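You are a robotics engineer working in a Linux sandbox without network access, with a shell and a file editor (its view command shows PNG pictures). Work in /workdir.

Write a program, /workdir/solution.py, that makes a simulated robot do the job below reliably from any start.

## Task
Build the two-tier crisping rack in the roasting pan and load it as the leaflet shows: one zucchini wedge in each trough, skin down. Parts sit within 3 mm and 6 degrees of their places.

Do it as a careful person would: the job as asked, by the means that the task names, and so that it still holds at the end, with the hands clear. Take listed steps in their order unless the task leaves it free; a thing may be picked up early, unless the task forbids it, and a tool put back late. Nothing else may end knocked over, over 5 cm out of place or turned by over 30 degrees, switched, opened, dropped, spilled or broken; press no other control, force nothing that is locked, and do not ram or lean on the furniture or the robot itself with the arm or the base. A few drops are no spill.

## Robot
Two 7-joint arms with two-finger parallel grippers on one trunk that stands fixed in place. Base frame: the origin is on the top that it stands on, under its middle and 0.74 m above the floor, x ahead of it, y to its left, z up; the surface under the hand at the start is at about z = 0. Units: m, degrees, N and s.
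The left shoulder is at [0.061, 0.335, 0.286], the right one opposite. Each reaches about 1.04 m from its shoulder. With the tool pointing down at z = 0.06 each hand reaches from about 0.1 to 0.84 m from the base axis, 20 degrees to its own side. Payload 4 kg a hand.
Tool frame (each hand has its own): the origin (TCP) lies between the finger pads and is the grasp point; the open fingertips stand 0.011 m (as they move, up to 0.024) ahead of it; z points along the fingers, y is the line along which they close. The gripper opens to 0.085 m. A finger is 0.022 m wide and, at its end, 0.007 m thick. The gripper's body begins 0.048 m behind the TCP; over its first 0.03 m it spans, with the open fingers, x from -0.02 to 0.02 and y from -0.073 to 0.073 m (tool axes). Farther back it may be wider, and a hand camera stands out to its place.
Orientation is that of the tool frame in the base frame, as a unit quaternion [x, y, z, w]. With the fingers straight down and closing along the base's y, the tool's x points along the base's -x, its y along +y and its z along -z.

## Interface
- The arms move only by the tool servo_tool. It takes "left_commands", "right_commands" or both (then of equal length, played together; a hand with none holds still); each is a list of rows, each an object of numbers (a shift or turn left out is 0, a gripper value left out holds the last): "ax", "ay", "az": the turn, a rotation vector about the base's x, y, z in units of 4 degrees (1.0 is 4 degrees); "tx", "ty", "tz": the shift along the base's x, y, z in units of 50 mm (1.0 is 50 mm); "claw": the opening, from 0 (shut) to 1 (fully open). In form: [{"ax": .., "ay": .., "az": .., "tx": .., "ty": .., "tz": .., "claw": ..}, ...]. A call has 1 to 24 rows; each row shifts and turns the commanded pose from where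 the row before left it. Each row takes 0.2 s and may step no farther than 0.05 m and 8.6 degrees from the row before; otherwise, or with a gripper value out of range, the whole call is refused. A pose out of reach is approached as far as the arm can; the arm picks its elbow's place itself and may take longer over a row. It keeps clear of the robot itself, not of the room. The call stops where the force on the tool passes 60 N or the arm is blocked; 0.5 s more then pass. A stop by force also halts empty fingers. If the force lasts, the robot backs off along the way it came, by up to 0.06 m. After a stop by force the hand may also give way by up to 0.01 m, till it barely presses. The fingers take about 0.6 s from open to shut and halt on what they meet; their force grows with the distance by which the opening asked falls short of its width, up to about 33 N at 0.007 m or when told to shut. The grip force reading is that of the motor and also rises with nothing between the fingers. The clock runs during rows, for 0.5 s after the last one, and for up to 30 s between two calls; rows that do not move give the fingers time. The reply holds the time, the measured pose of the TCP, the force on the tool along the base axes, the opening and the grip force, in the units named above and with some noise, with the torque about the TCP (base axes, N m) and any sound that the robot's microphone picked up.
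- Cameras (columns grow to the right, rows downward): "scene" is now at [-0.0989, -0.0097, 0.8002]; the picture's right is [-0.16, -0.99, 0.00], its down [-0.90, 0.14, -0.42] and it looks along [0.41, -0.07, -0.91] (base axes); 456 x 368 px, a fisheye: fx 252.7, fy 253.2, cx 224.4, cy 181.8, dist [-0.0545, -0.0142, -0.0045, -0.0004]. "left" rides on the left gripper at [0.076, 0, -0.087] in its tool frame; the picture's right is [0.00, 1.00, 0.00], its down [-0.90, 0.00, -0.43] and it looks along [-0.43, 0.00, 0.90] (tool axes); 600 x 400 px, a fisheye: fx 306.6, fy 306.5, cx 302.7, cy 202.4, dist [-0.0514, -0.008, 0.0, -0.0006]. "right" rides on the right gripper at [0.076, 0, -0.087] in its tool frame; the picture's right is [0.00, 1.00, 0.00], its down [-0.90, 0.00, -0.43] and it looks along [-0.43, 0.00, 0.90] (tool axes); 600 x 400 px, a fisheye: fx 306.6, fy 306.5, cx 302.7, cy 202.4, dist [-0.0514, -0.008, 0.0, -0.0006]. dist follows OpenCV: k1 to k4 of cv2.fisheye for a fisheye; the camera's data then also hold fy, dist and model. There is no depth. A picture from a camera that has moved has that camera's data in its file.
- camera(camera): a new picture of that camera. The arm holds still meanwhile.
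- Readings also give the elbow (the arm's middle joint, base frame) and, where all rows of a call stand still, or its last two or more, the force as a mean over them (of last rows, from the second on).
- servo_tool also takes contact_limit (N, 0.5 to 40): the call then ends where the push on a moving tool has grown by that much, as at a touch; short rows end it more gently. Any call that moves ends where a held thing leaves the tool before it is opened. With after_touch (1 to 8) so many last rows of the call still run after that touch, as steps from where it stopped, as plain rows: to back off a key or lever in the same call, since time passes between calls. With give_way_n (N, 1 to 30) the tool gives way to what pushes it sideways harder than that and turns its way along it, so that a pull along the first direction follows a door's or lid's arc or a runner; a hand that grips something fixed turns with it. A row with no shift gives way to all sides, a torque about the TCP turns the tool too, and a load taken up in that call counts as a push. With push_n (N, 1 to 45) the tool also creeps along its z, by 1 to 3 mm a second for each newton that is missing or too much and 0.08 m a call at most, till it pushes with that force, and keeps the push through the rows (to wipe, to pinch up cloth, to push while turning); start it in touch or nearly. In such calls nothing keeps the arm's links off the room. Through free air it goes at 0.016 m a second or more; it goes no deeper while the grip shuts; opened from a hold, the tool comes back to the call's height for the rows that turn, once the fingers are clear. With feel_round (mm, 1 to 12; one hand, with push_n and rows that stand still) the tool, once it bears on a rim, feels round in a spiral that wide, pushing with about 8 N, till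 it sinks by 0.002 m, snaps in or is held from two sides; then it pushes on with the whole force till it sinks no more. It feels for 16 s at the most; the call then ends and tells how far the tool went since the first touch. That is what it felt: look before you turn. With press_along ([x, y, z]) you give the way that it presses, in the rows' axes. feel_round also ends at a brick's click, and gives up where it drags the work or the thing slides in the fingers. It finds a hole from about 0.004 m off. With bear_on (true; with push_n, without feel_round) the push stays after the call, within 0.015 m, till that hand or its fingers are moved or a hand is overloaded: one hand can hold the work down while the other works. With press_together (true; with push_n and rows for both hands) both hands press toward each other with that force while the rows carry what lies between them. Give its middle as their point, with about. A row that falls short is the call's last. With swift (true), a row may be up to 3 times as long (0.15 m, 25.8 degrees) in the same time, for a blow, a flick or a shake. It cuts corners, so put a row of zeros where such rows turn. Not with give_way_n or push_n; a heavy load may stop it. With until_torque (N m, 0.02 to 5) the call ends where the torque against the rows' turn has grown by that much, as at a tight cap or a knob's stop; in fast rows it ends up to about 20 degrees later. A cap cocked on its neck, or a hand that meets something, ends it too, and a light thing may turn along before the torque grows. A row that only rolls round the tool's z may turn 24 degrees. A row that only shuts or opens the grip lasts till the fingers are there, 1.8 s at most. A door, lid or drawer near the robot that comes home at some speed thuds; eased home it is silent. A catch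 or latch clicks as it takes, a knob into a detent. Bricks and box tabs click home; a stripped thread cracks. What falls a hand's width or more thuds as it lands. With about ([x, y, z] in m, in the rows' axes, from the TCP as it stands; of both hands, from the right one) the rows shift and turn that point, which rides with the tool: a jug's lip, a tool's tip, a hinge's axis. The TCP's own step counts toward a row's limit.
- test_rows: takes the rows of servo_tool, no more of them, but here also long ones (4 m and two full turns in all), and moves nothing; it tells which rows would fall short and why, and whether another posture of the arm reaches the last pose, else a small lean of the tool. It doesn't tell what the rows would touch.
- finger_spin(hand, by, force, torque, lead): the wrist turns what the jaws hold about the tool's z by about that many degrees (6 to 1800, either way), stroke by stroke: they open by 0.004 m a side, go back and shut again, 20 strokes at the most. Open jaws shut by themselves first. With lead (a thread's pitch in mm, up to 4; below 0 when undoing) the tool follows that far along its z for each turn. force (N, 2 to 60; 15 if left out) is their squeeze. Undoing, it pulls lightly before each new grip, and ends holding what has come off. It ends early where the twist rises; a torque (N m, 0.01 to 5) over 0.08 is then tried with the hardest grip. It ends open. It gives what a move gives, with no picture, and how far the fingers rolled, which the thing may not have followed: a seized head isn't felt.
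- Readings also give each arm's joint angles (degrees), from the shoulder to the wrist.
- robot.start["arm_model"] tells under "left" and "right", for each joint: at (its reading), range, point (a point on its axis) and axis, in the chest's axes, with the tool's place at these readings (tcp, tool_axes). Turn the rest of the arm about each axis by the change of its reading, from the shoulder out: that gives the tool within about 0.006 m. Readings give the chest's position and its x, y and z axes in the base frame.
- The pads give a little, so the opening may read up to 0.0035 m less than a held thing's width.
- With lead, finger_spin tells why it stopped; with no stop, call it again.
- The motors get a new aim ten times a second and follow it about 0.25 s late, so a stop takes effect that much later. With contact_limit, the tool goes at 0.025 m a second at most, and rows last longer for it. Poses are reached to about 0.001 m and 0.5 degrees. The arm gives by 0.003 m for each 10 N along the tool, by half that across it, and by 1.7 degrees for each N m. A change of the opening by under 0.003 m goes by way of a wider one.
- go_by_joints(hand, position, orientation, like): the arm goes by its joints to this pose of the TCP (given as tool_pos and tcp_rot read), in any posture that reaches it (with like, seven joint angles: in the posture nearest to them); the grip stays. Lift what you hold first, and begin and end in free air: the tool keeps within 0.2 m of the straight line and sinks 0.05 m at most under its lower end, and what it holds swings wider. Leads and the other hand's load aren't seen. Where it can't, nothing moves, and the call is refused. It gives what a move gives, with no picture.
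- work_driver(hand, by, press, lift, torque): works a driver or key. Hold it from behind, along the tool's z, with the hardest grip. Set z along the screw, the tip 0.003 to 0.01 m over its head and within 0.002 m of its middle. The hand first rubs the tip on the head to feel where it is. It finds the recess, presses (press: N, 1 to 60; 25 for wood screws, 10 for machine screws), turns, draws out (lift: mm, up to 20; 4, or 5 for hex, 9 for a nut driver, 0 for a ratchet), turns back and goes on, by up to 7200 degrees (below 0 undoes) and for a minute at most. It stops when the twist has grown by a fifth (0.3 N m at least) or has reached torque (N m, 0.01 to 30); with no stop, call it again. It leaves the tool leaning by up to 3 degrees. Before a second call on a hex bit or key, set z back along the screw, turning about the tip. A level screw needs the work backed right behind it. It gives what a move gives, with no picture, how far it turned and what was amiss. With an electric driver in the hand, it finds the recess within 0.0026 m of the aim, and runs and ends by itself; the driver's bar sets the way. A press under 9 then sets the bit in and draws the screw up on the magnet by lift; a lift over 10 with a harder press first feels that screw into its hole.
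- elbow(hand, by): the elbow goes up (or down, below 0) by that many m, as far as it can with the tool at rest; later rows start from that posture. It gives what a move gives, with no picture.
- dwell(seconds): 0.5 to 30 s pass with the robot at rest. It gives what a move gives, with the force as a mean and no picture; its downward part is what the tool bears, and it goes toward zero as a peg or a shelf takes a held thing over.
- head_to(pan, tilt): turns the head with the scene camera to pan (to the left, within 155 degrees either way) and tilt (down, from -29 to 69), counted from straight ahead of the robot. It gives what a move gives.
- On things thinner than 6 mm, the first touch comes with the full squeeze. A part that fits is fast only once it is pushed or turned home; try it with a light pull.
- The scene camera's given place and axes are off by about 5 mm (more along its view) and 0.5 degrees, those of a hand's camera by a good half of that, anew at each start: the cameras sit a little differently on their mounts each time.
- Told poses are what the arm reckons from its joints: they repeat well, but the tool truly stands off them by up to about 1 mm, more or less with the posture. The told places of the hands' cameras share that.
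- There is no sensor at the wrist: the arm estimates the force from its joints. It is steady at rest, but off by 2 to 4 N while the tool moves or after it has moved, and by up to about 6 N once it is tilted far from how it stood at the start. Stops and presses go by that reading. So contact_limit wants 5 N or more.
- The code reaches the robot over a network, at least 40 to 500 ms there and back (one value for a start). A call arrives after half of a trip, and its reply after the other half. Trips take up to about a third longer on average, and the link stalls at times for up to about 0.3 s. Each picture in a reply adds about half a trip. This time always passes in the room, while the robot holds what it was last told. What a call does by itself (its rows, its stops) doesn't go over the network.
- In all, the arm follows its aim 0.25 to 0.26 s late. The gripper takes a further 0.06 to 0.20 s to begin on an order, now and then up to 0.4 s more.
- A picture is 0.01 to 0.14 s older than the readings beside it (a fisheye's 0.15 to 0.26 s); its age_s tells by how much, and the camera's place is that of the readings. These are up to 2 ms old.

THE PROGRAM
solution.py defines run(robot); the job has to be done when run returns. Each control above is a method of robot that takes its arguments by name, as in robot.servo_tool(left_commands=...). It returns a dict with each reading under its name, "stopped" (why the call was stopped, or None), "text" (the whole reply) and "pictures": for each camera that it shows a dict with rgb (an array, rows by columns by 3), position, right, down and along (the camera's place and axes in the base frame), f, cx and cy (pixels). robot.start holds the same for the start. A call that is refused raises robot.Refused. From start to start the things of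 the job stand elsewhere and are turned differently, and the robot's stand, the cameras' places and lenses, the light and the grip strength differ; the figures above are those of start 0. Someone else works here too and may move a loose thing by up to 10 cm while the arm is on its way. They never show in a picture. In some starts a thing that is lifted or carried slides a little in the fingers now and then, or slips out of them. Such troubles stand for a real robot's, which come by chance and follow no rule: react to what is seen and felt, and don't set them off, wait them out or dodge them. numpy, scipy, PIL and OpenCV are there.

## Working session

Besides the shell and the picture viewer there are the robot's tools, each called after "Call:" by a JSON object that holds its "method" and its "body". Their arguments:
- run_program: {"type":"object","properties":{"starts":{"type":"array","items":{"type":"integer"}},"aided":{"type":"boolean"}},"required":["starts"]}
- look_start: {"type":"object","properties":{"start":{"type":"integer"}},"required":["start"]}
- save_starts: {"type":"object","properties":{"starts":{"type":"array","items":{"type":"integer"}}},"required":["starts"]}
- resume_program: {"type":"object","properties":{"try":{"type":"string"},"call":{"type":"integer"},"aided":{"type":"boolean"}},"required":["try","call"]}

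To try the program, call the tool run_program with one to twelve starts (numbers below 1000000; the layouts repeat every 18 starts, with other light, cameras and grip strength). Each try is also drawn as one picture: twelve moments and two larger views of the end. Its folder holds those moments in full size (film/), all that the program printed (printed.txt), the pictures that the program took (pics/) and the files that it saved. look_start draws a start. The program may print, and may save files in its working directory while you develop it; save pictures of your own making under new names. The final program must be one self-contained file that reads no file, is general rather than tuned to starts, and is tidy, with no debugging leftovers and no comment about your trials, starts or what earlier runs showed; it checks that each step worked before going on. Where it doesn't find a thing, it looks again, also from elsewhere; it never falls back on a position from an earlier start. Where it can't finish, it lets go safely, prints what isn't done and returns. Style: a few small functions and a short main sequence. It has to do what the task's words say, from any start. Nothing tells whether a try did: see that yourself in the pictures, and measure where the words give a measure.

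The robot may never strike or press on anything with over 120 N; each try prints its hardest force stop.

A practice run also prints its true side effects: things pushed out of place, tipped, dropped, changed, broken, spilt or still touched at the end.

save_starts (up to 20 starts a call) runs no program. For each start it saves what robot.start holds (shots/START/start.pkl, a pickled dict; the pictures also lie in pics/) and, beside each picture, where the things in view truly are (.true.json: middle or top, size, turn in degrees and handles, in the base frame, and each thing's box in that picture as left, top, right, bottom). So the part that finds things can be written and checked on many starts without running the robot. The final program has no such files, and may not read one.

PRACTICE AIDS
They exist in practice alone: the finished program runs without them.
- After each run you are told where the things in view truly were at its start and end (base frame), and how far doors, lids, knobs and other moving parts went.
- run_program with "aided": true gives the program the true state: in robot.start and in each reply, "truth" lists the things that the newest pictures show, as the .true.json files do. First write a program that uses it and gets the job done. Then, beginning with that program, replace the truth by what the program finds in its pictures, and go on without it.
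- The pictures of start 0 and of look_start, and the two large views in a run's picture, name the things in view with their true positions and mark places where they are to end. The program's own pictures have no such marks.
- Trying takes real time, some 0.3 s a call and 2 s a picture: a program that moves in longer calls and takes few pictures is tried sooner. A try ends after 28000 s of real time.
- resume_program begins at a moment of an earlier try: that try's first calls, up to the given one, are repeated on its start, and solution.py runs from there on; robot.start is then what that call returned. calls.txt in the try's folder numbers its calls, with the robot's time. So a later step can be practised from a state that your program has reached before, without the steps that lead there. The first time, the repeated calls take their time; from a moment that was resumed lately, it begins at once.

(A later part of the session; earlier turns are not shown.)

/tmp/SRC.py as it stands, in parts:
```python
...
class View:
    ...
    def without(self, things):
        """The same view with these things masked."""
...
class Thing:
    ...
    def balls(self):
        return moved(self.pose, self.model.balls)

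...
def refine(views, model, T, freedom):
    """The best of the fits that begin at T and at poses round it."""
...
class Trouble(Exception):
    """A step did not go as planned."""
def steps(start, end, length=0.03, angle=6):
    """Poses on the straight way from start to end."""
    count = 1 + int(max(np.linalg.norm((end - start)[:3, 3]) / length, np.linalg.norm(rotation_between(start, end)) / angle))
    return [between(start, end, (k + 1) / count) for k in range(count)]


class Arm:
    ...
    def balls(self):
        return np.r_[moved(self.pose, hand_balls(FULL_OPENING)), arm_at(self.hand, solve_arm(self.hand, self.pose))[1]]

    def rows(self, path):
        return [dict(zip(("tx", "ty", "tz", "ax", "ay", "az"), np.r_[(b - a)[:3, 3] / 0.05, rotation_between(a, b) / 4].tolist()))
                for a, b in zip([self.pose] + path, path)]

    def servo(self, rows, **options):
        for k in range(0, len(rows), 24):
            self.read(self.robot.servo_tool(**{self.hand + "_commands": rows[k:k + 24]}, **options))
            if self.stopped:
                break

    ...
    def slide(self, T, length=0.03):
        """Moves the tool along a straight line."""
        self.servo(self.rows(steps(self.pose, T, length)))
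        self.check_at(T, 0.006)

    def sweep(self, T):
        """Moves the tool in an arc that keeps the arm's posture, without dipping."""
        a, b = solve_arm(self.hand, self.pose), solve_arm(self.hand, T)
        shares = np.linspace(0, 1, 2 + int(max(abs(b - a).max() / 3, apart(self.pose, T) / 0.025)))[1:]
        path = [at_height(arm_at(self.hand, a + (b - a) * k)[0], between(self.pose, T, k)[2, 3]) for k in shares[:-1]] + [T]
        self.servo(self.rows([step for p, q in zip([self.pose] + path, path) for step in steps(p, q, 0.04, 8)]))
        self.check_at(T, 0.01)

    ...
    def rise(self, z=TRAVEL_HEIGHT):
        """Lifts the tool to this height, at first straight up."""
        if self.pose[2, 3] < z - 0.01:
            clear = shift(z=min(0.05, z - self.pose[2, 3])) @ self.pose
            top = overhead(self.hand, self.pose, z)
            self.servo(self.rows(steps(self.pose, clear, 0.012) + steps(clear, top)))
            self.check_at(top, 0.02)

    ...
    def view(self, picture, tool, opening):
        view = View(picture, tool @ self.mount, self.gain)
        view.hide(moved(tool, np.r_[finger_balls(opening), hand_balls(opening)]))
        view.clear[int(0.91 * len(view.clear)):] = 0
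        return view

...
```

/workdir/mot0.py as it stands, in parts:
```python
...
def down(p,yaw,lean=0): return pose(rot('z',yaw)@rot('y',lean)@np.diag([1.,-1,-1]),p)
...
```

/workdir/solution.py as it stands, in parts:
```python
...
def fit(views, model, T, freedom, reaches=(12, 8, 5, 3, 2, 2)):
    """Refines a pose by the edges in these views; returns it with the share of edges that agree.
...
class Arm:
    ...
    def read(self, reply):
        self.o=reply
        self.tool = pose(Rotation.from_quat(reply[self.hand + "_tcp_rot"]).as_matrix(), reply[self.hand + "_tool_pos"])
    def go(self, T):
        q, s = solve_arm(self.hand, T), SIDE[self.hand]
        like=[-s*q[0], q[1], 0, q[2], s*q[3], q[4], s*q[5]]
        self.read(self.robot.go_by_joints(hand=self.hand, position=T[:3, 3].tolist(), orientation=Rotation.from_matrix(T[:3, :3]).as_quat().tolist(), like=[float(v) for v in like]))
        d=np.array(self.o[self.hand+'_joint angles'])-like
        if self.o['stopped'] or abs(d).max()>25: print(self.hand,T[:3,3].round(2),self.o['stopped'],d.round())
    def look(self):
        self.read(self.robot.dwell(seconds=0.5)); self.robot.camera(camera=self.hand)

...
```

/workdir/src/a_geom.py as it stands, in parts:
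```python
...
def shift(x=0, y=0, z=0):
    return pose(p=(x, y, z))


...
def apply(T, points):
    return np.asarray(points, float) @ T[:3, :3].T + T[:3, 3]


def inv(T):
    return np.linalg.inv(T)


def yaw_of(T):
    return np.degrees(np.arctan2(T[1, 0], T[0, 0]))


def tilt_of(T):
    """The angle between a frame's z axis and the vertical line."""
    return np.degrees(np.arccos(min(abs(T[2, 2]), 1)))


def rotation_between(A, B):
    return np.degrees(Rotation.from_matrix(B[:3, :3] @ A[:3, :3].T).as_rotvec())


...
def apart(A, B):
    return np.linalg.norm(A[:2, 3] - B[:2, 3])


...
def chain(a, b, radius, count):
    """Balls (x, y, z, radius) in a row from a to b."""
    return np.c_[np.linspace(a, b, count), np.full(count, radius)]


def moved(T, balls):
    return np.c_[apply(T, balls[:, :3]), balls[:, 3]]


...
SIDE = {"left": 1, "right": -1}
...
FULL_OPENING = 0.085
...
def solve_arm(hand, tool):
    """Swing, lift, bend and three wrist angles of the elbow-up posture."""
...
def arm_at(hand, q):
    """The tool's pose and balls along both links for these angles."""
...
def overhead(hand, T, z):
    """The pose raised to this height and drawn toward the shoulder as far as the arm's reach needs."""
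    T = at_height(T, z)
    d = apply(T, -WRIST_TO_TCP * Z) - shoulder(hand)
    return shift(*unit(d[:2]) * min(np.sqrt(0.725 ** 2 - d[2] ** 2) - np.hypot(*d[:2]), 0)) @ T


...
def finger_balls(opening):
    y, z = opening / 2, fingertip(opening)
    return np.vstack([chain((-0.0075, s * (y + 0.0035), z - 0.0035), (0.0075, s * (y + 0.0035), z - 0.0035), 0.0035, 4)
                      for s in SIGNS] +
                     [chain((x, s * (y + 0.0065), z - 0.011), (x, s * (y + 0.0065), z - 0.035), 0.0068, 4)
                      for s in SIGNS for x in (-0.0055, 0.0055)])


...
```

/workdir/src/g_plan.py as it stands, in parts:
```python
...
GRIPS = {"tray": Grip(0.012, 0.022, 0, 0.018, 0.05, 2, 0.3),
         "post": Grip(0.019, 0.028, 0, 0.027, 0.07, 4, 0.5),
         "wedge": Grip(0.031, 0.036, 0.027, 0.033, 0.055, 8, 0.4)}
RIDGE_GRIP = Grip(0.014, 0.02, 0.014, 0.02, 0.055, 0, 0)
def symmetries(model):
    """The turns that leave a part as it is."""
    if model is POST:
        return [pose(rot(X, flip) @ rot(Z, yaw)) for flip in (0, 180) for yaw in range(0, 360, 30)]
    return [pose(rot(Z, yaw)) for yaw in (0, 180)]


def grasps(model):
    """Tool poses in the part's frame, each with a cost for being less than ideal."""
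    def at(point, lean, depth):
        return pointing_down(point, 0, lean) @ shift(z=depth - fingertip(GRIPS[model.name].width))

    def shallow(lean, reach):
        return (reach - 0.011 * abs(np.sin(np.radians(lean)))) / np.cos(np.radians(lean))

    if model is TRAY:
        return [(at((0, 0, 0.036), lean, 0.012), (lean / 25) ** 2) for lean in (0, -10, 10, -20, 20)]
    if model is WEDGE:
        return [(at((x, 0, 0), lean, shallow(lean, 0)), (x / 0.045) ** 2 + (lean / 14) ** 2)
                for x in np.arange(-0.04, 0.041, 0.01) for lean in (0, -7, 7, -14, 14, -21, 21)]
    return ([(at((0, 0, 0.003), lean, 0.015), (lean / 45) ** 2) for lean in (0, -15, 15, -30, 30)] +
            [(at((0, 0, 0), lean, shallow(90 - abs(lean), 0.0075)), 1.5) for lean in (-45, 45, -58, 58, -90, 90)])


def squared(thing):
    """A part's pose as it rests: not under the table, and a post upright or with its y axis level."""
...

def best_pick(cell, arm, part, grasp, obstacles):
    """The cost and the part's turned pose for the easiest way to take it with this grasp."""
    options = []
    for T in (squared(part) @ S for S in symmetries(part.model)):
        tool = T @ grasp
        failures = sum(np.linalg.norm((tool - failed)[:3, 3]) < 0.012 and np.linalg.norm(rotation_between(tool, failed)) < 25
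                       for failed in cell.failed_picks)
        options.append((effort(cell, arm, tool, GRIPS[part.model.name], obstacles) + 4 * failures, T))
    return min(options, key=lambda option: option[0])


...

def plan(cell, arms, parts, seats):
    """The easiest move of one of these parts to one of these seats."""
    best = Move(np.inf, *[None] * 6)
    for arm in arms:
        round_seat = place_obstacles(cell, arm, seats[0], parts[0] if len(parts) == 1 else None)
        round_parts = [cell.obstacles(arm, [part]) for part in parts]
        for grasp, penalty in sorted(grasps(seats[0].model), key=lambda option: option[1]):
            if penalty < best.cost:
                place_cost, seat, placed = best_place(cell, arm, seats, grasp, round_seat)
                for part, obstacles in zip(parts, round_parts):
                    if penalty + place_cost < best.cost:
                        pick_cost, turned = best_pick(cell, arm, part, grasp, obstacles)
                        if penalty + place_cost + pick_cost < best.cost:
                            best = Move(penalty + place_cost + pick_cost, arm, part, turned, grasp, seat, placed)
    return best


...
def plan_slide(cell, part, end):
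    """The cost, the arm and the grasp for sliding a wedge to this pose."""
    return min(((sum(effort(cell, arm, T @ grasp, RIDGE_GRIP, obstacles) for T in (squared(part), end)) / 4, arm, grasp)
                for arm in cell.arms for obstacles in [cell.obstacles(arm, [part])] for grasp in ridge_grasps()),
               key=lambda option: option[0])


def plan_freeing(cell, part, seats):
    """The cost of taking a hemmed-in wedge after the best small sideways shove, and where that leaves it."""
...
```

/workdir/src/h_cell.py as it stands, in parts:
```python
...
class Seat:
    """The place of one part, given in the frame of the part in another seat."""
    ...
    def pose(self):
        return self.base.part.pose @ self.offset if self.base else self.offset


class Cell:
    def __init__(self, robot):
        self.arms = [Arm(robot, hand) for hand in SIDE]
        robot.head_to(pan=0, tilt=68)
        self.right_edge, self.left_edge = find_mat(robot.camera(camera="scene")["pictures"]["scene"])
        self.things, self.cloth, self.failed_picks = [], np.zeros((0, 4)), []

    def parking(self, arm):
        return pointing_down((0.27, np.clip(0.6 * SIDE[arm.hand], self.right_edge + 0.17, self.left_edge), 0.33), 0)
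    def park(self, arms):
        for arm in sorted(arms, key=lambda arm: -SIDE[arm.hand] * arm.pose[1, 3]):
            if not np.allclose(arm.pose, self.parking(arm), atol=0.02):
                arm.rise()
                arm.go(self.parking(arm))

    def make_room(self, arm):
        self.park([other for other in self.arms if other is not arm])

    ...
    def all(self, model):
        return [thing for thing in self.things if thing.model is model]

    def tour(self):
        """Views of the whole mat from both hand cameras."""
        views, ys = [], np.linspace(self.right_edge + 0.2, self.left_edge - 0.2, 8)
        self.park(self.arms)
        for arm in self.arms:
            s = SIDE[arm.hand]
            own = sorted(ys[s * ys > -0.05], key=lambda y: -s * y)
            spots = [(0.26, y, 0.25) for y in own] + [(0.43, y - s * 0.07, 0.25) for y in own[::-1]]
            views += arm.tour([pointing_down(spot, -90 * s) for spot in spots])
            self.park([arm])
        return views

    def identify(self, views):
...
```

```bash
cd /workdir; python3 - <<'E'
s=open('src/a_geom.py').read()
s=s.replace("chain((x, s * (y + 0.0065), z - 0.011), (x, s * (y + 0.0065), z - 0.035), 0.0068, 4)","chain((x, s * (y + 0.0065), z - 0.0125), (x, s * (y + 0.0065), z - 0.035), 0.0068, 4)")
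open('src/a_geom.py','w').write(s)
s=open('src/g_plan.py').read()
s=s.replace("at((x, 0, 0), lean, shallow(lean, 0))","at((x, 0, 0.001), lean, shallow(lean, 0))")
open('src/g_plan.py','w').write(s)
s=open('src/h_cell.py').read()
s=s.replace('''        return self.base.part.pose @ self.offset if self.base else self.offset
''','''        return self.base.part.pose @ self.offset if self.base else self.offset

    def misfit(self):
        """How far its part is off, as a share of the 3 mm and 6 degrees allowed."""
        if not self.part:
            return np.inf
        off = inv(self.pose) @ self.part.pose
        angle = min(np.linalg.norm(rotation_between(np.eye(4), off @ S)) for S in symmetries(self.model))
        return max(np.linalg.norm(off[:3, 3]) / 0.003, (tilt_of(off) if self.model is POST else angle) / 6)
''')
s=s.replace('''    def tour(self):''','''    def update(self, thing, views, freedom=None):
        """Fits a thing to these views, with its load and what is held masked; tells whether the last view shows it."""
        covers = [other for other in self.things if other is not thing and other.base and
                  (other.base in self.arms or thing in (other.base, other.base.base))]
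        views = [view.without(covers) for view in views]
        T, _ = refine(views, thing.model, thing.pose, freedom or thing.model.freedom)
        _, thing.share = fit(views[-1:], thing.model, T, (0.0005,) * 3 + (0.1,) * 3, (2, 2))
        if thing.share > LEAST_SHARE[thing.model.name]:
            thing.put(T, thing.base)
            return True
        return False

    def tour(self):''')
s=s.replace('''class Cell:''','''LEAST_SHARE = {"tray": 0.35, "post": 0.4, "wedge": 0.4, "roasting pan": 0.3, "platter": 0.3}


class Cell:''')
open('src/h_cell.py','w').write(s)
E
cat > src/i_job.py <<'E'


# ---------------------------------------------------------------- moving one part

IN_HAND = (0.003, 0.0005, 0.003, 1, 3, 0.4)
SEATED = {"tray": (0.002, 0.002, 0.0007, 0.3, 0.3, 1), "post": (0.001, 0.001, 0.001, 2, 2, 0.01),
          "wedge": (0.003, 0.001, 0.0007, 5, 1, 2)}
CARRY_HEIGHT = 0.135
PLACE_HOVER = 0.04


def approach(cell, arm, part, grasp_pose, grip):
    """Comes to hover over a part and looks at it on the way; grasp_pose() tells where the tool is to go."""
    cell.make_room(arm)
    arm.rise()
    arm.go(overhead(arm.hand, shift(z=grip.hover) @ grasp_pose() @ shift(z=-0.08), TRAVEL_HEIGHT))
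    arm.grip(FULL_OPENING)
    views = [arm.look()]
    for thing in cell.things:
        if thing.model in (PLATTER, WEDGE, POST) and not thing.base and thing is not part and apart(thing.pose, part.pose) < (
                0.2 if thing.model is PLATTER else 0.11):
            cell.update(thing, views)
    if not cell.update(part, views):
        raise Trouble(f"the {part.model.name} is not where it was")
    arm.grip(grip.opening)
    arm.slide(shift(z=grip.hover) @ grasp_pose())
    if not cell.update(part, views + [arm.look()]):
        raise Trouble(f"the {part.model.name} is not where it was")
    arm.slide(shift(z=grip.hover - 0.005) @ grasp_pose())


def pick_up(cell, move):
    arm, part, grip = move.arm, move.part, GRIPS[move.part.model.name]
    latest = [move.turned @ move.grasp]

    def grasp_pose():
        again = plan(cell, [arm], [part], [move.seat], latest[0])
        if not again.arm:
            raise Trouble(f"there is no room to take the {part.model.name}")
        latest[:] = again.turned @ again.grasp, again.turned
        return latest[0]

    approach(cell, arm, part, grasp_pose, grip)
    tool, turned = latest
    cell.failed_picks.append(tool)
    gap = arm.lower(shift(z=-0.0015) @ tool) - 0.0015
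    if gap > 0.003:
        raise Trouble(f"the fingers landed on something beside the {part.model.name}")
    if arm.stopped:
        arm.slide(shift(z=0.001) @ arm.pose)
    arm.grip(grip.squeeze)
    if abs(arm.opening - grip.width) > 0.003:
        raise Trouble(f"the fingers did not close on the {part.model.name}")
    part.put(turned, arm)
    arm.rise(CARRY_HEIGHT + arm.pose[2, 3] - part.balls()[:, 2].min())
    check_held(cell, arm, part, [])
    cell.failed_picks.pop()


def check_held(cell, arm, part, views):
    if abs(arm.opening - GRIPS[part.model.name].width) > 0.003 or (views and not cell.update(part, views, IN_HAND)):
        raise Trouble(f"the {part.model.name} slipped from the fingers")


def set_down(cell, arm, part, seat, placed):
    """Carries the part to its seat, measuring both on the way, and lets go once it is down."""
    def tool():
        return seat.pose @ placed @ inv(part.local)

    def measure(views):
        check_held(cell, arm, part, views[-1:])
        if seat.base and not cell.update(seat.base.part, views):
            raise Trouble(f"the {seat.base.model.name} is not where it was")

    height = CARRY_HEIGHT + tool()[2, 3] - moved(seat.pose, part.model.balls)[:, 2].min()
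    arm.sweep(overhead(arm.hand, tool() @ shift(x=-0.04), height))
    views = [arm.look()]
    measure(views)
    for _ in range(3):
        arm.slide(shift(z=PLACE_HOVER) @ tool())
        measure(views + [arm.look()])
        arm.slide(shift(z=PLACE_HOVER - 0.005) @ tool())
        gap = arm.lower(shift(z=-0.003) @ tool()) - 0.003
        if gap < (0.009 if part.model is WEDGE else 0.003):
            break
        arm.slide(shift(z=0.02) @ arm.pose, 0.01)
    else:
        raise Trouble(f"the {part.model.name} would not go into its place")
    if part.model is WEDGE and arm.stopped:
        arm.slide(shift(z=0.0007) @ arm.pose)
    arm.grip(GRIPS[part.model.name].release)
    part.put(seat.pose, seat.base and seat.base.part)
    seat.part = part
    arm.slide(shift(z=0.07) @ arm.pose, 0.012)


def verify(cell, arm, seat):
    arm.grip(FULL_OPENING)
    views = [arm.look()]
    cell.update(seat.base.part, views)
    if not cell.update(seat.part, views, SEATED[seat.model.name]):
        raise Trouble(f"the {seat.name} is not in its place")


def shove(cell, part, way):
    """Slides a wedge by its ridge; way is the shift and turn in its own frame."""
    _, arm, grasp = plan_slide(cell, part, squared(part) @ way)
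    approach(cell, arm, part, lambda: squared(part) @ grasp, RIDGE_GRIP)
    start = squared(part)
    arm.lower(start @ grasp)
    arm.grip(RIDGE_GRIP.squeeze)
    arm.servo(arm.rows(steps(arm.pose, start @ way @ grasp, 0.003, 2)), contact_limit=8)
    arm.grip(0.03)
    part.put(arm.pose @ inv(grasp), part.base)
    arm.slide(shift(z=0.07) @ arm.pose, 0.012)
    arm.grip(FULL_OPENING)
    cell.update(part, [arm.look()])


def fill_one(cell, seats):
    """Brings a loose part into one of these empty seats."""
    model = seats[0].model
    parts = [part for part in cell.all(model) if not part.base]
    if not parts:
        raise Trouble(f"no loose {model.name} was found")
    move = plan(cell, cell.arms, parts, seats)
    if model is WEDGE and move.cost > 4.5:
        cost, end, part = min((plan_freeing(cell, part, seats) + (part,) for part in parts), key=lambda option: option[0])
        if cost + 1 < move.cost:
            return shove(cell, part, inv(squared(part)) @ end)
    if not move.arm:
        raise Trouble(f"no {model.name} is within reach")
    pick_up(cell, move)
    set_down(cell, move.arm, move.part, move.seat, move.placed)
    verify(cell, move.arm, move.seat)


def run(robot):
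    cell = Cell(robot)
    cell.identify(cell.tour())
    pan = Seat(PAN, "roasting pan")
    pan.part = cell.all(PAN)[0]
    lower = Seat(TRAY, "lower tray", pan, shift(z=PAN_FLOOR))
    upper = Seat(TRAY, "upper tray", lower, shift(z=TRAY_HEIGHT + POST_BODY))
    posts = [Seat(POST, "post", lower, shift(x, y, TRAY_HEIGHT + POST_BODY / 2)) for x, y in SOCKETS]
    below, above = ([Seat(WEDGE, "wedge", tray, shift(0, y, TROUGH_FLOOR)) for y in TROUGHS] for tray in (lower, upper))
    try:
        for seats in ([lower], below, posts, [upper], above):
            while any(not seat.part for seat in seats):
                fill_one(cell, [seat for seat in seats if not seat.part])
    except Trouble as trouble:
        print(trouble)
        return
    cell.park(cell.arms)
E
python3 - <<'E'
s=open('/workdir/src/g_plan.py').read()
s=s.replace('''def best_pick(cell, arm, part, grasp, obstacles):''','''def best_pick(cell, arm, part, grasp, obstacles, like):''')
s=s.replace('''    options = []
    for T in (squared(part) @ S for S in symmetries(part.model)):
        tool = T @ grasp
''','''    options = [(np.inf, None)]
    for T in (squared(part) @ S for S in symmetries(part.model)):
        tool = T @ grasp
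        change = 0 if like is None else np.linalg.norm(rotation_between(like, tool))
        if change > 35:
            continue
''')
s=s.replace("obstacles) + 4 * failures, T))","obstacles) + 4 * failures + change / 30, T))")
s=s.replace('''def plan(cell, arms, parts, seats):
    """The easiest move of one of these parts to one of these seats."""''','''def plan(cell, arms, parts, seats, like=None):
    """The easiest move of one of these parts to one of these seats; with like, the tool is turned about like that."""''')
s=s.replace("best_pick(cell, arm, part, grasp, obstacles)\n","best_pick(cell, arm, part, grasp, obstacles, like)\n")
open('/workdir/src/g_plan.py','w').write(s)
E
cat > dbg_tail.py <<'E'


# ======== development only
import pickle as _pk, time as _tm, traceback as _tb
_R = None
_N = open('notes.txt', 'w')
def note(*a):
    print('%3d %5.0f' % (_R._n, _R.t), *a, file=_N, flush=True)
class Logged:
    def __init__(s, r):
        s._r = r; s.start = r.start; s.Refused = r.Refused; s._f = open('log.pkl', 'wb'); s._n = 0; s.t = 0; s.truth = []; s._dump('start', {}, r.start)
    def _dump(s, n, kw, o):
        if isinstance(o, dict):
            s.t = o.get('t', s.t)
            if n == 'camera': s.truth = o.get('truth', [])
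            o = dict(o); o['pictures'] = {c: {**p, 'rgb': cv2.imencode('.png', p['rgb'])[1]} for c, p in o.get('pictures', {}).items()}
        _pk.dump((n, kw, o), s._f); s._f.flush()
    def __getattr__(s, n):
        def f(**kw):
            s._n += 1
            try: o = getattr(s._r, n)(**kw)
            except s.Refused as e:
                s._dump(n, kw, str(e)); note('REFUSED', n, str(e)[:90]); raise
            s._dump(n, kw, o); s.latest = o
            if o.get('stopped') and 'contact_limit' not in kw: note('STOP', n, o['stopped'])
            for h in SIDE:
                if h + '_elbow' in o and n in ('servo_tool', 'go_by_joints') and (h + '_commands' in kw or kw.get('hand') == h):
                    T = pose(Rotation.from_quat(o[h + '_tcp_rot']).as_matrix(), o[h + '_tool_pos'])
                    d = np.linalg.norm(arm_at(h, solve_arm(h, T))[1][7, :3] - o[h + '_elbow'])
                    if d > 0.08 and abs(d - s.__dict__.get('_d', 0)) > 0.04: note('elbow off %.2f' % d, h, n, o[h + '_elbow']); s._d = d
            return o
        return f
_TN = {'tray': ('trough tray', 0.024), 'post': ('rack post', 0), 'wedge': ('zucchini wedge', 0.0145), 'roasting pan': ('roasting pan', 0.012)}
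def _vs(thing):
    if thing.model.name not in _TN: return ''
    name, c = _TN[thing.model.name]; p = apply(thing.pose, Z * c)
    ts = [t for t in _R.truth if t['name'] == name]
    if not ts: return ''
    t = min(ts, key=lambda t: np.linalg.norm(p - t['centre']))
    return 'err %s tilt %.0f/%s' % (((p - t['centre']) * 1000).round(1).tolist(), tilt_of(thing.pose), t['tilt'])
def _wrap(owner, name, after):
    g = globals() if owner is None else None
    f = g[name] if g else getattr(owner, name)
    def w(*a, **k):
        r = f(*a, **k); after(r, *a, **k); return r
    if g: g[name] = w
    else: setattr(owner, name, w)
_U = open('fits.pkl', 'wb')
def _update(cell, thing, views, freedom=None, _f=Cell.update):
    before = thing.pose; r = _f(cell, thing, views, freedom)
    d = inv(before) @ thing.pose
    note('  fit', thing.model.name, 'held' if thing.base in cell.arms else '', len(views), '%.2f' % thing.share, 'OK' if r else 'NO', (d[:3, 3] * 1000).round(1).tolist(), rotation_between(np.eye(4), d).round(1).tolist(), _vs(thing))
    _pk.dump(dict(n=_R._n, name=thing.model.name, before=before, after=thing.pose, share=thing.share, ok=r, held=thing.base in cell.arms, freedom=freedom, views=[(v.n, v.camera, v.gain, v.tool, v.opening) for v in views],
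                  things=[(t.model.name, t.pose, bool(t.base)) for t in cell.things]), _U); _U.flush()
    return r
Cell.update = _update
def _snap(arm, _f=Arm.snap):
    p, T, w = _f(arm); p['n'] = _R._n; return p, T, w
Arm.snap = _snap
def _view(r, arm, picture, tool, opening): r.n, r.gain, r.tool, r.opening = picture['n'], arm.gain, tool, opening
_wrap(Arm, 'view', _view)
_wrap(Arm, 'lower', lambda r, arm, T: note('  lower gap %.1f' % (r * 1000), 'touch' if arm.stopped else '', 'xy', ((arm.pose - T)[:2, 3] * 1000).round(1).tolist(), _R.latest[arm.hand + '_contact_force']))
_wrap(Arm, 'grip', lambda r, arm, w: w < 0.034 and note('  grip %.3f -> %.4f' % (w, arm.opening), _R.latest[arm.hand + '_grasp_force']))
def _ident(r, cell, views, *a):
    note('found', ' '.join('%s%s%.2f' % (t.model.name[:2], 'L' if tilt_of(t.pose) > 35 else '', t.share) for t in cell.things))
    _pk.dump(dict(n=_R._n, name='survey', views=[(v.n, v.camera, v.gain, v.tool, v.opening) for v in views], edges=(cell.right_edge, cell.left_edge), things=[(t.model.name, t.pose, bool(t.base)) for t in cell.things]), _U); _U.flush()
_wrap(Cell, 'identify', _ident)
def _pick(cell, move, _f=pick_up):
    T = move.turned @ move.grasp
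    note('PICK', move.part.model.name, move.arm.hand, 'cost %.1f' % move.cost, move.part.pose[:3, 3].round(3).tolist(), 'yaw %.0f lean %.0f off %.0f' % (yaw_of(T), tilt_of(move.grasp), apply(move.grasp, Z * 0.023)[0] * 1000), '->', move.seat.name, move.seat.offset[:2, 3].tolist()); return _f(cell, move)
pick_up = _pick
def _shove(cell, part, way, _f=shove):
    note('SHOVE', part.pose[:3, 3].round(3).tolist(), (way[:3, 3] * 1000).round(1).tolist(), round(yaw_of(way))); return _f(cell, part, way)
shove = _shove
_wrap(None, 'verify', lambda r, cell, arm, seat: note('SEATED', seat.name, 'misfit %.2f' % seat.misfit(), ((inv(seat.pose) @ seat.part.pose)[:3, 3] * 1000).round(1).tolist()))
def _init(s, m): note('TROUBLE', m); Exception.__init__(s, m)
Trouble.__init__ = _init
def run(robot, _f=run):
    global _R
    _R = Logged(robot)
    _f(_R)
    note('END')
E
cat > mk.sh <<'E'
#!/bin/bash
cd /workdir; cat src/[a-z]_*.py > solution.py; [ "$1" = final ] || cat dbg_tail.py $1 >> solution.py; python3 -c "import ast;ast.parse(open('solution.py').read())" && wc -l solution.py
E
chmod +x mk.sh; ./mk.sh
```

```text
1162 solution.py
```

Call:
{"method": "run_program", "body": {"starts": [0,4,1], "aided": true}}

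```text
start 0: the program ran to its end; ended at 293 s after 181 calls; force stops 0; side effects: none; picture: runs/009_start0/film.png
truly, at the start (base frame, m): roasting pan middle [0.308, -0.127, 0.012], turned -89.0 degrees; trough tray middle [0.28, -0.45, 0.036], turned -90.0 degrees; zucchini wedge middle [0.201, 0.275, 0.029], turned 83.0 degrees; zucchini wedge middle [0.141, 0.134, 0.015], turned 13.0 degrees; zucchini wedge middle [0.239, 0.191, 0.029], turned -74.0 degrees; zucchini wedge middle [0.446, -0.051, 0.015], turned -31.0 degrees; trough tray middle [0.418, -0.45, 0.036], turned -90.0 degrees; zucchini wedge middle [0.448, 0.319, 0.015], turned 36.0 degrees; zucchini wedge middle [0.279, 0.103, 0.028], turned -74.0 degrees; zucchini wedge middle [0.328, 0.354, 0.023], turned -31.0 degrees; zucchini wedge middle [0.439, 0.089, 0.03], turned -34.0 degrees; rack post middle [0.202, -0.287, 0.037], turned 118.0 degrees; rack post middle [0.127, -0.131, 0.037], turned 111.0 degrees; rack post middle [0.148, -0.179, 0.037], turned -105.0 degrees; rack post middle [0.144, -0.323, 0.037], turned 140.0 degrees; leaflet middle [0.612, -0.022, 0.133], turned -92.0 degrees
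truly, at the end (base frame, m): roasting pan middle [0.308, -0.127, 0.012], turned -89.0 degrees; trough tray middle [0.28, -0.45, 0.036], turned -90.0 degrees; zucchini wedge middle [0.201, 0.275, 0.029], turned 83.0 degrees; zucchini wedge middle [0.141, 0.134, 0.015], turned 13.0 degrees; zucchini wedge middle [0.309, -0.039, 0.026], turned -90.0 degrees; zucchini wedge middle [0.308, -0.09, 0.026], turned 91.0 degrees; trough tray middle [0.308, -0.125, 0.028], turned -89.0 degrees; zucchini wedge middle [0.54, 0.34, 0.015], turned 33.0 degrees; zucchini wedge middle [0.279, 0.103, 0.028], turned -74.0 degrees; zucchini wedge middle [0.328, 0.354, 0.023], turned -31.0 degrees; zucchini wedge middle [0.309, -0.162, 0.026], turned -89.0 degrees; rack post middle [0.202, -0.287, 0.037], turned 118.0 degrees; rack post middle [0.127, -0.131, 0.037], turned 111.0 degrees; rack post middle [0.148, -0.179, 0.037], turned -105.0 degrees; rack post middle [0.144, -0.323, 0.037], turned 140.0 degrees; orange t-shirt middle [0.283, 0.435, 0.031], its own corners (two of the hem, then the upper outer ends) [[0.361, 0.439, 0.001], [0.289, 0.432, 0.001], [0.233, 0.534, 0.001], [0.337, 0.358, 0.001]], the middle of its top edge [0.197, 0.459, 0.005], 21% lying open
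the wedge is not where it was

start 4: the program ran to its end; ended at 777 s after 432 calls; force stops 0; side effects: none; picture: runs/009_start4/film.png
truly, at the start (base frame, m): roasting pan middle [0.31, 0.275, 0.012], turned -90.0 degrees; trough tray middle [0.28, -0.05, 0.036], turned -90.0 degrees; zucchini wedge middle [0.237, 0.483, 0.029], turned -101.0 degrees; zucchini wedge middle [0.23, 0.721, 0.015], turned -104.0 degrees; zucchini wedge middle [0.152, 0.565, 0.023], turned -75.0 degrees; zucchini wedge middle [0.145, 0.468, 0.015], turned -4.0 degrees; trough tray middle [0.418, -0.05, 0.036], turned -90.0 degrees; zucchini wedge middle [0.452, 0.682, 0.029], turned 113.0 degrees; zucchini wedge middle [0.356, 0.738, 0.023], turned -25.0 degrees; zucchini wedge middle [0.465, 0.391, 0.015], turned -15.0 degrees; zucchini wedge middle [0.359, 0.515, 0.028], turned 75.0 degrees; rack post middle [0.404, 0.228, 0.037], turned -7.0 degrees; rack post middle [0.104, -0.023, 0.037], turned -108.0 degrees; rack post middle [0.122, 0.081, 0.037], turned -21.0 degrees; rack post middle [0.181, 0.193, 0.037], turned 169.0 degrees; rack board middle [0.33, -0.05, 0.013], turned -90.0 degrees
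truly, at the end (base frame, m): roasting pan middle [0.31, 0.275, 0.012], turned -90.0 degrees; trough tray middle [0.299, 0.275, 0.104], turned -89.0 degrees; zucchini wedge middle [0.312, 0.364, 0.026], turned -90.0 degrees; zucchini wedge middle [0.249, 0.729, 0.015], turned -118.0 degrees; zucchini wedge middle [0.301, 0.311, 0.102], turned -89.0 degrees; zucchini wedge middle [0.145, 0.468, 0.015], turned -4.0 degrees; trough tray middle [0.311, 0.279, 0.028], turned -90.0 degrees; zucchini wedge middle [0.313, 0.241, 0.026], turned 90.0 degrees; zucchini wedge middle [0.302, 0.188, 0.102], turned -89.0 degrees; zucchini wedge middle [0.313, 0.316, 0.026], turned 91.0 degrees; zucchini wedge middle [0.314, 0.192, 0.026], turned 90.0 degrees; rack post middle [0.358, 0.399, 0.043], turned 53.0 degrees; rack post middle [0.262, 0.399, 0.043], turned 162.0 degrees; rack post middle [0.359, 0.159, 0.043], turned 10.0 degrees; rack post middle [0.264, 0.159, 0.043], turned 169.0 degrees; orange t-shirt middle [0.281, 0.836, 0.032], its own corners (two of the hem, then the upper outer ends) [[0.361, 0.84, 0.001], [0.288, 0.832, 0.001], [0.232, 0.934, 0.001], [0.336, 0.759, 0.001]], the middle of its top edge [0.198, 0.859, 0.005], 20% lying open
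the left hand did not get there: stopped in row 4 (left hand): the held thing left the tool; the commanded pose is now the measured one

start 1: the program ran to its end; ended at 238 s after 161 calls; force stops 0; side effects: ck wedge5 is still touched; picture: runs/009_start1/film.png
truly, at the start (base frame, m): roasting pan middle [0.333, -0.029, 0.012], turned -92.0 degrees; trough tray middle [0.28, -0.35, 0.036], turned -90.0 degrees; zucchini wedge middle [0.229, 0.405, 0.015], turned 90.0 degrees; zucchini wedge middle [0.298, 0.327, 0.027], turned 98.0 degrees; zucchini wedge middle [0.259, 0.248, 0.028], turned -89.0 degrees; zucchini wedge middle [0.403, 0.182, 0.029], turned 73.0 degrees; trough tray middle [0.418, -0.35, 0.036], turned -90.0 degrees; zucchini wedge middle [0.405, 0.423, 0.015], turned -89.0 degrees; zucchini wedge middle [0.488, 0.253, 0.015], turned -6.0 degrees; zucchini wedge middle [0.378, 0.25, 0.028], turned -87.0 degrees; zucchini wedge middle [0.104, 0.075, 0.015], turned 111.0 degrees; rack post middle [0.107, -0.091, 0.037], turned -179.0 degrees; rack post middle [0.105, -0.143, 0.037], turned -78.0 degrees; rack post middle [0.108, -0.46, 0.037], turned -107.0 degrees; rack post middle [0.168, -0.199, 0.037], turned -129.0 degrees; leaflet middle [0.61, -0.025, 0.133], turned -90.0 degrees
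truly, at the end (base frame, m): roasting pan middle [0.333, -0.029, 0.012], turned -92.0 degrees; trough tray middle [0.28, -0.35, 0.036], turned -90.0 degrees; zucchini wedge middle [0.229, 0.405, 0.015], turned 90.0 degrees; zucchini wedge middle [0.298, 0.327, 0.027], turned 97.0 degrees; zucchini wedge middle [0.336, 0.009, 0.026], turned -93.0 degrees; zucchini wedge middle [0.403, 0.182, 0.029], turned 73.0 degrees; trough tray middle [0.333, -0.028, 0.028], turned -93.0 degrees; zucchini wedge middle [0.405, 0.423, 0.015], turned -89.0 degrees; zucchini wedge middle [0.486, 0.254, 0.024], turned -7.0 degrees; zucchini wedge middle [0.331, -0.063, 0.026], turned -93.0 degrees; zucchini wedge middle [0.104, 0.075, 0.015], turned 111.0 degrees; rack post middle [0.107, -0.091, 0.037], turned -179.0 degrees; rack post middle [0.105, -0.143, 0.037], turned -78.0 degrees; rack post middle [0.108, -0.46, 0.037], turned -107.0 degrees; rack post middle [0.168, -0.199, 0.037], turned -129.0 degrees; draining platter middle [0.32, 0.275, 0.008], turned -90.0 degrees
the left hand did not get there: stopped in row 3 (left hand): the held thing left the tool; the commanded pose is now the measured one
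```

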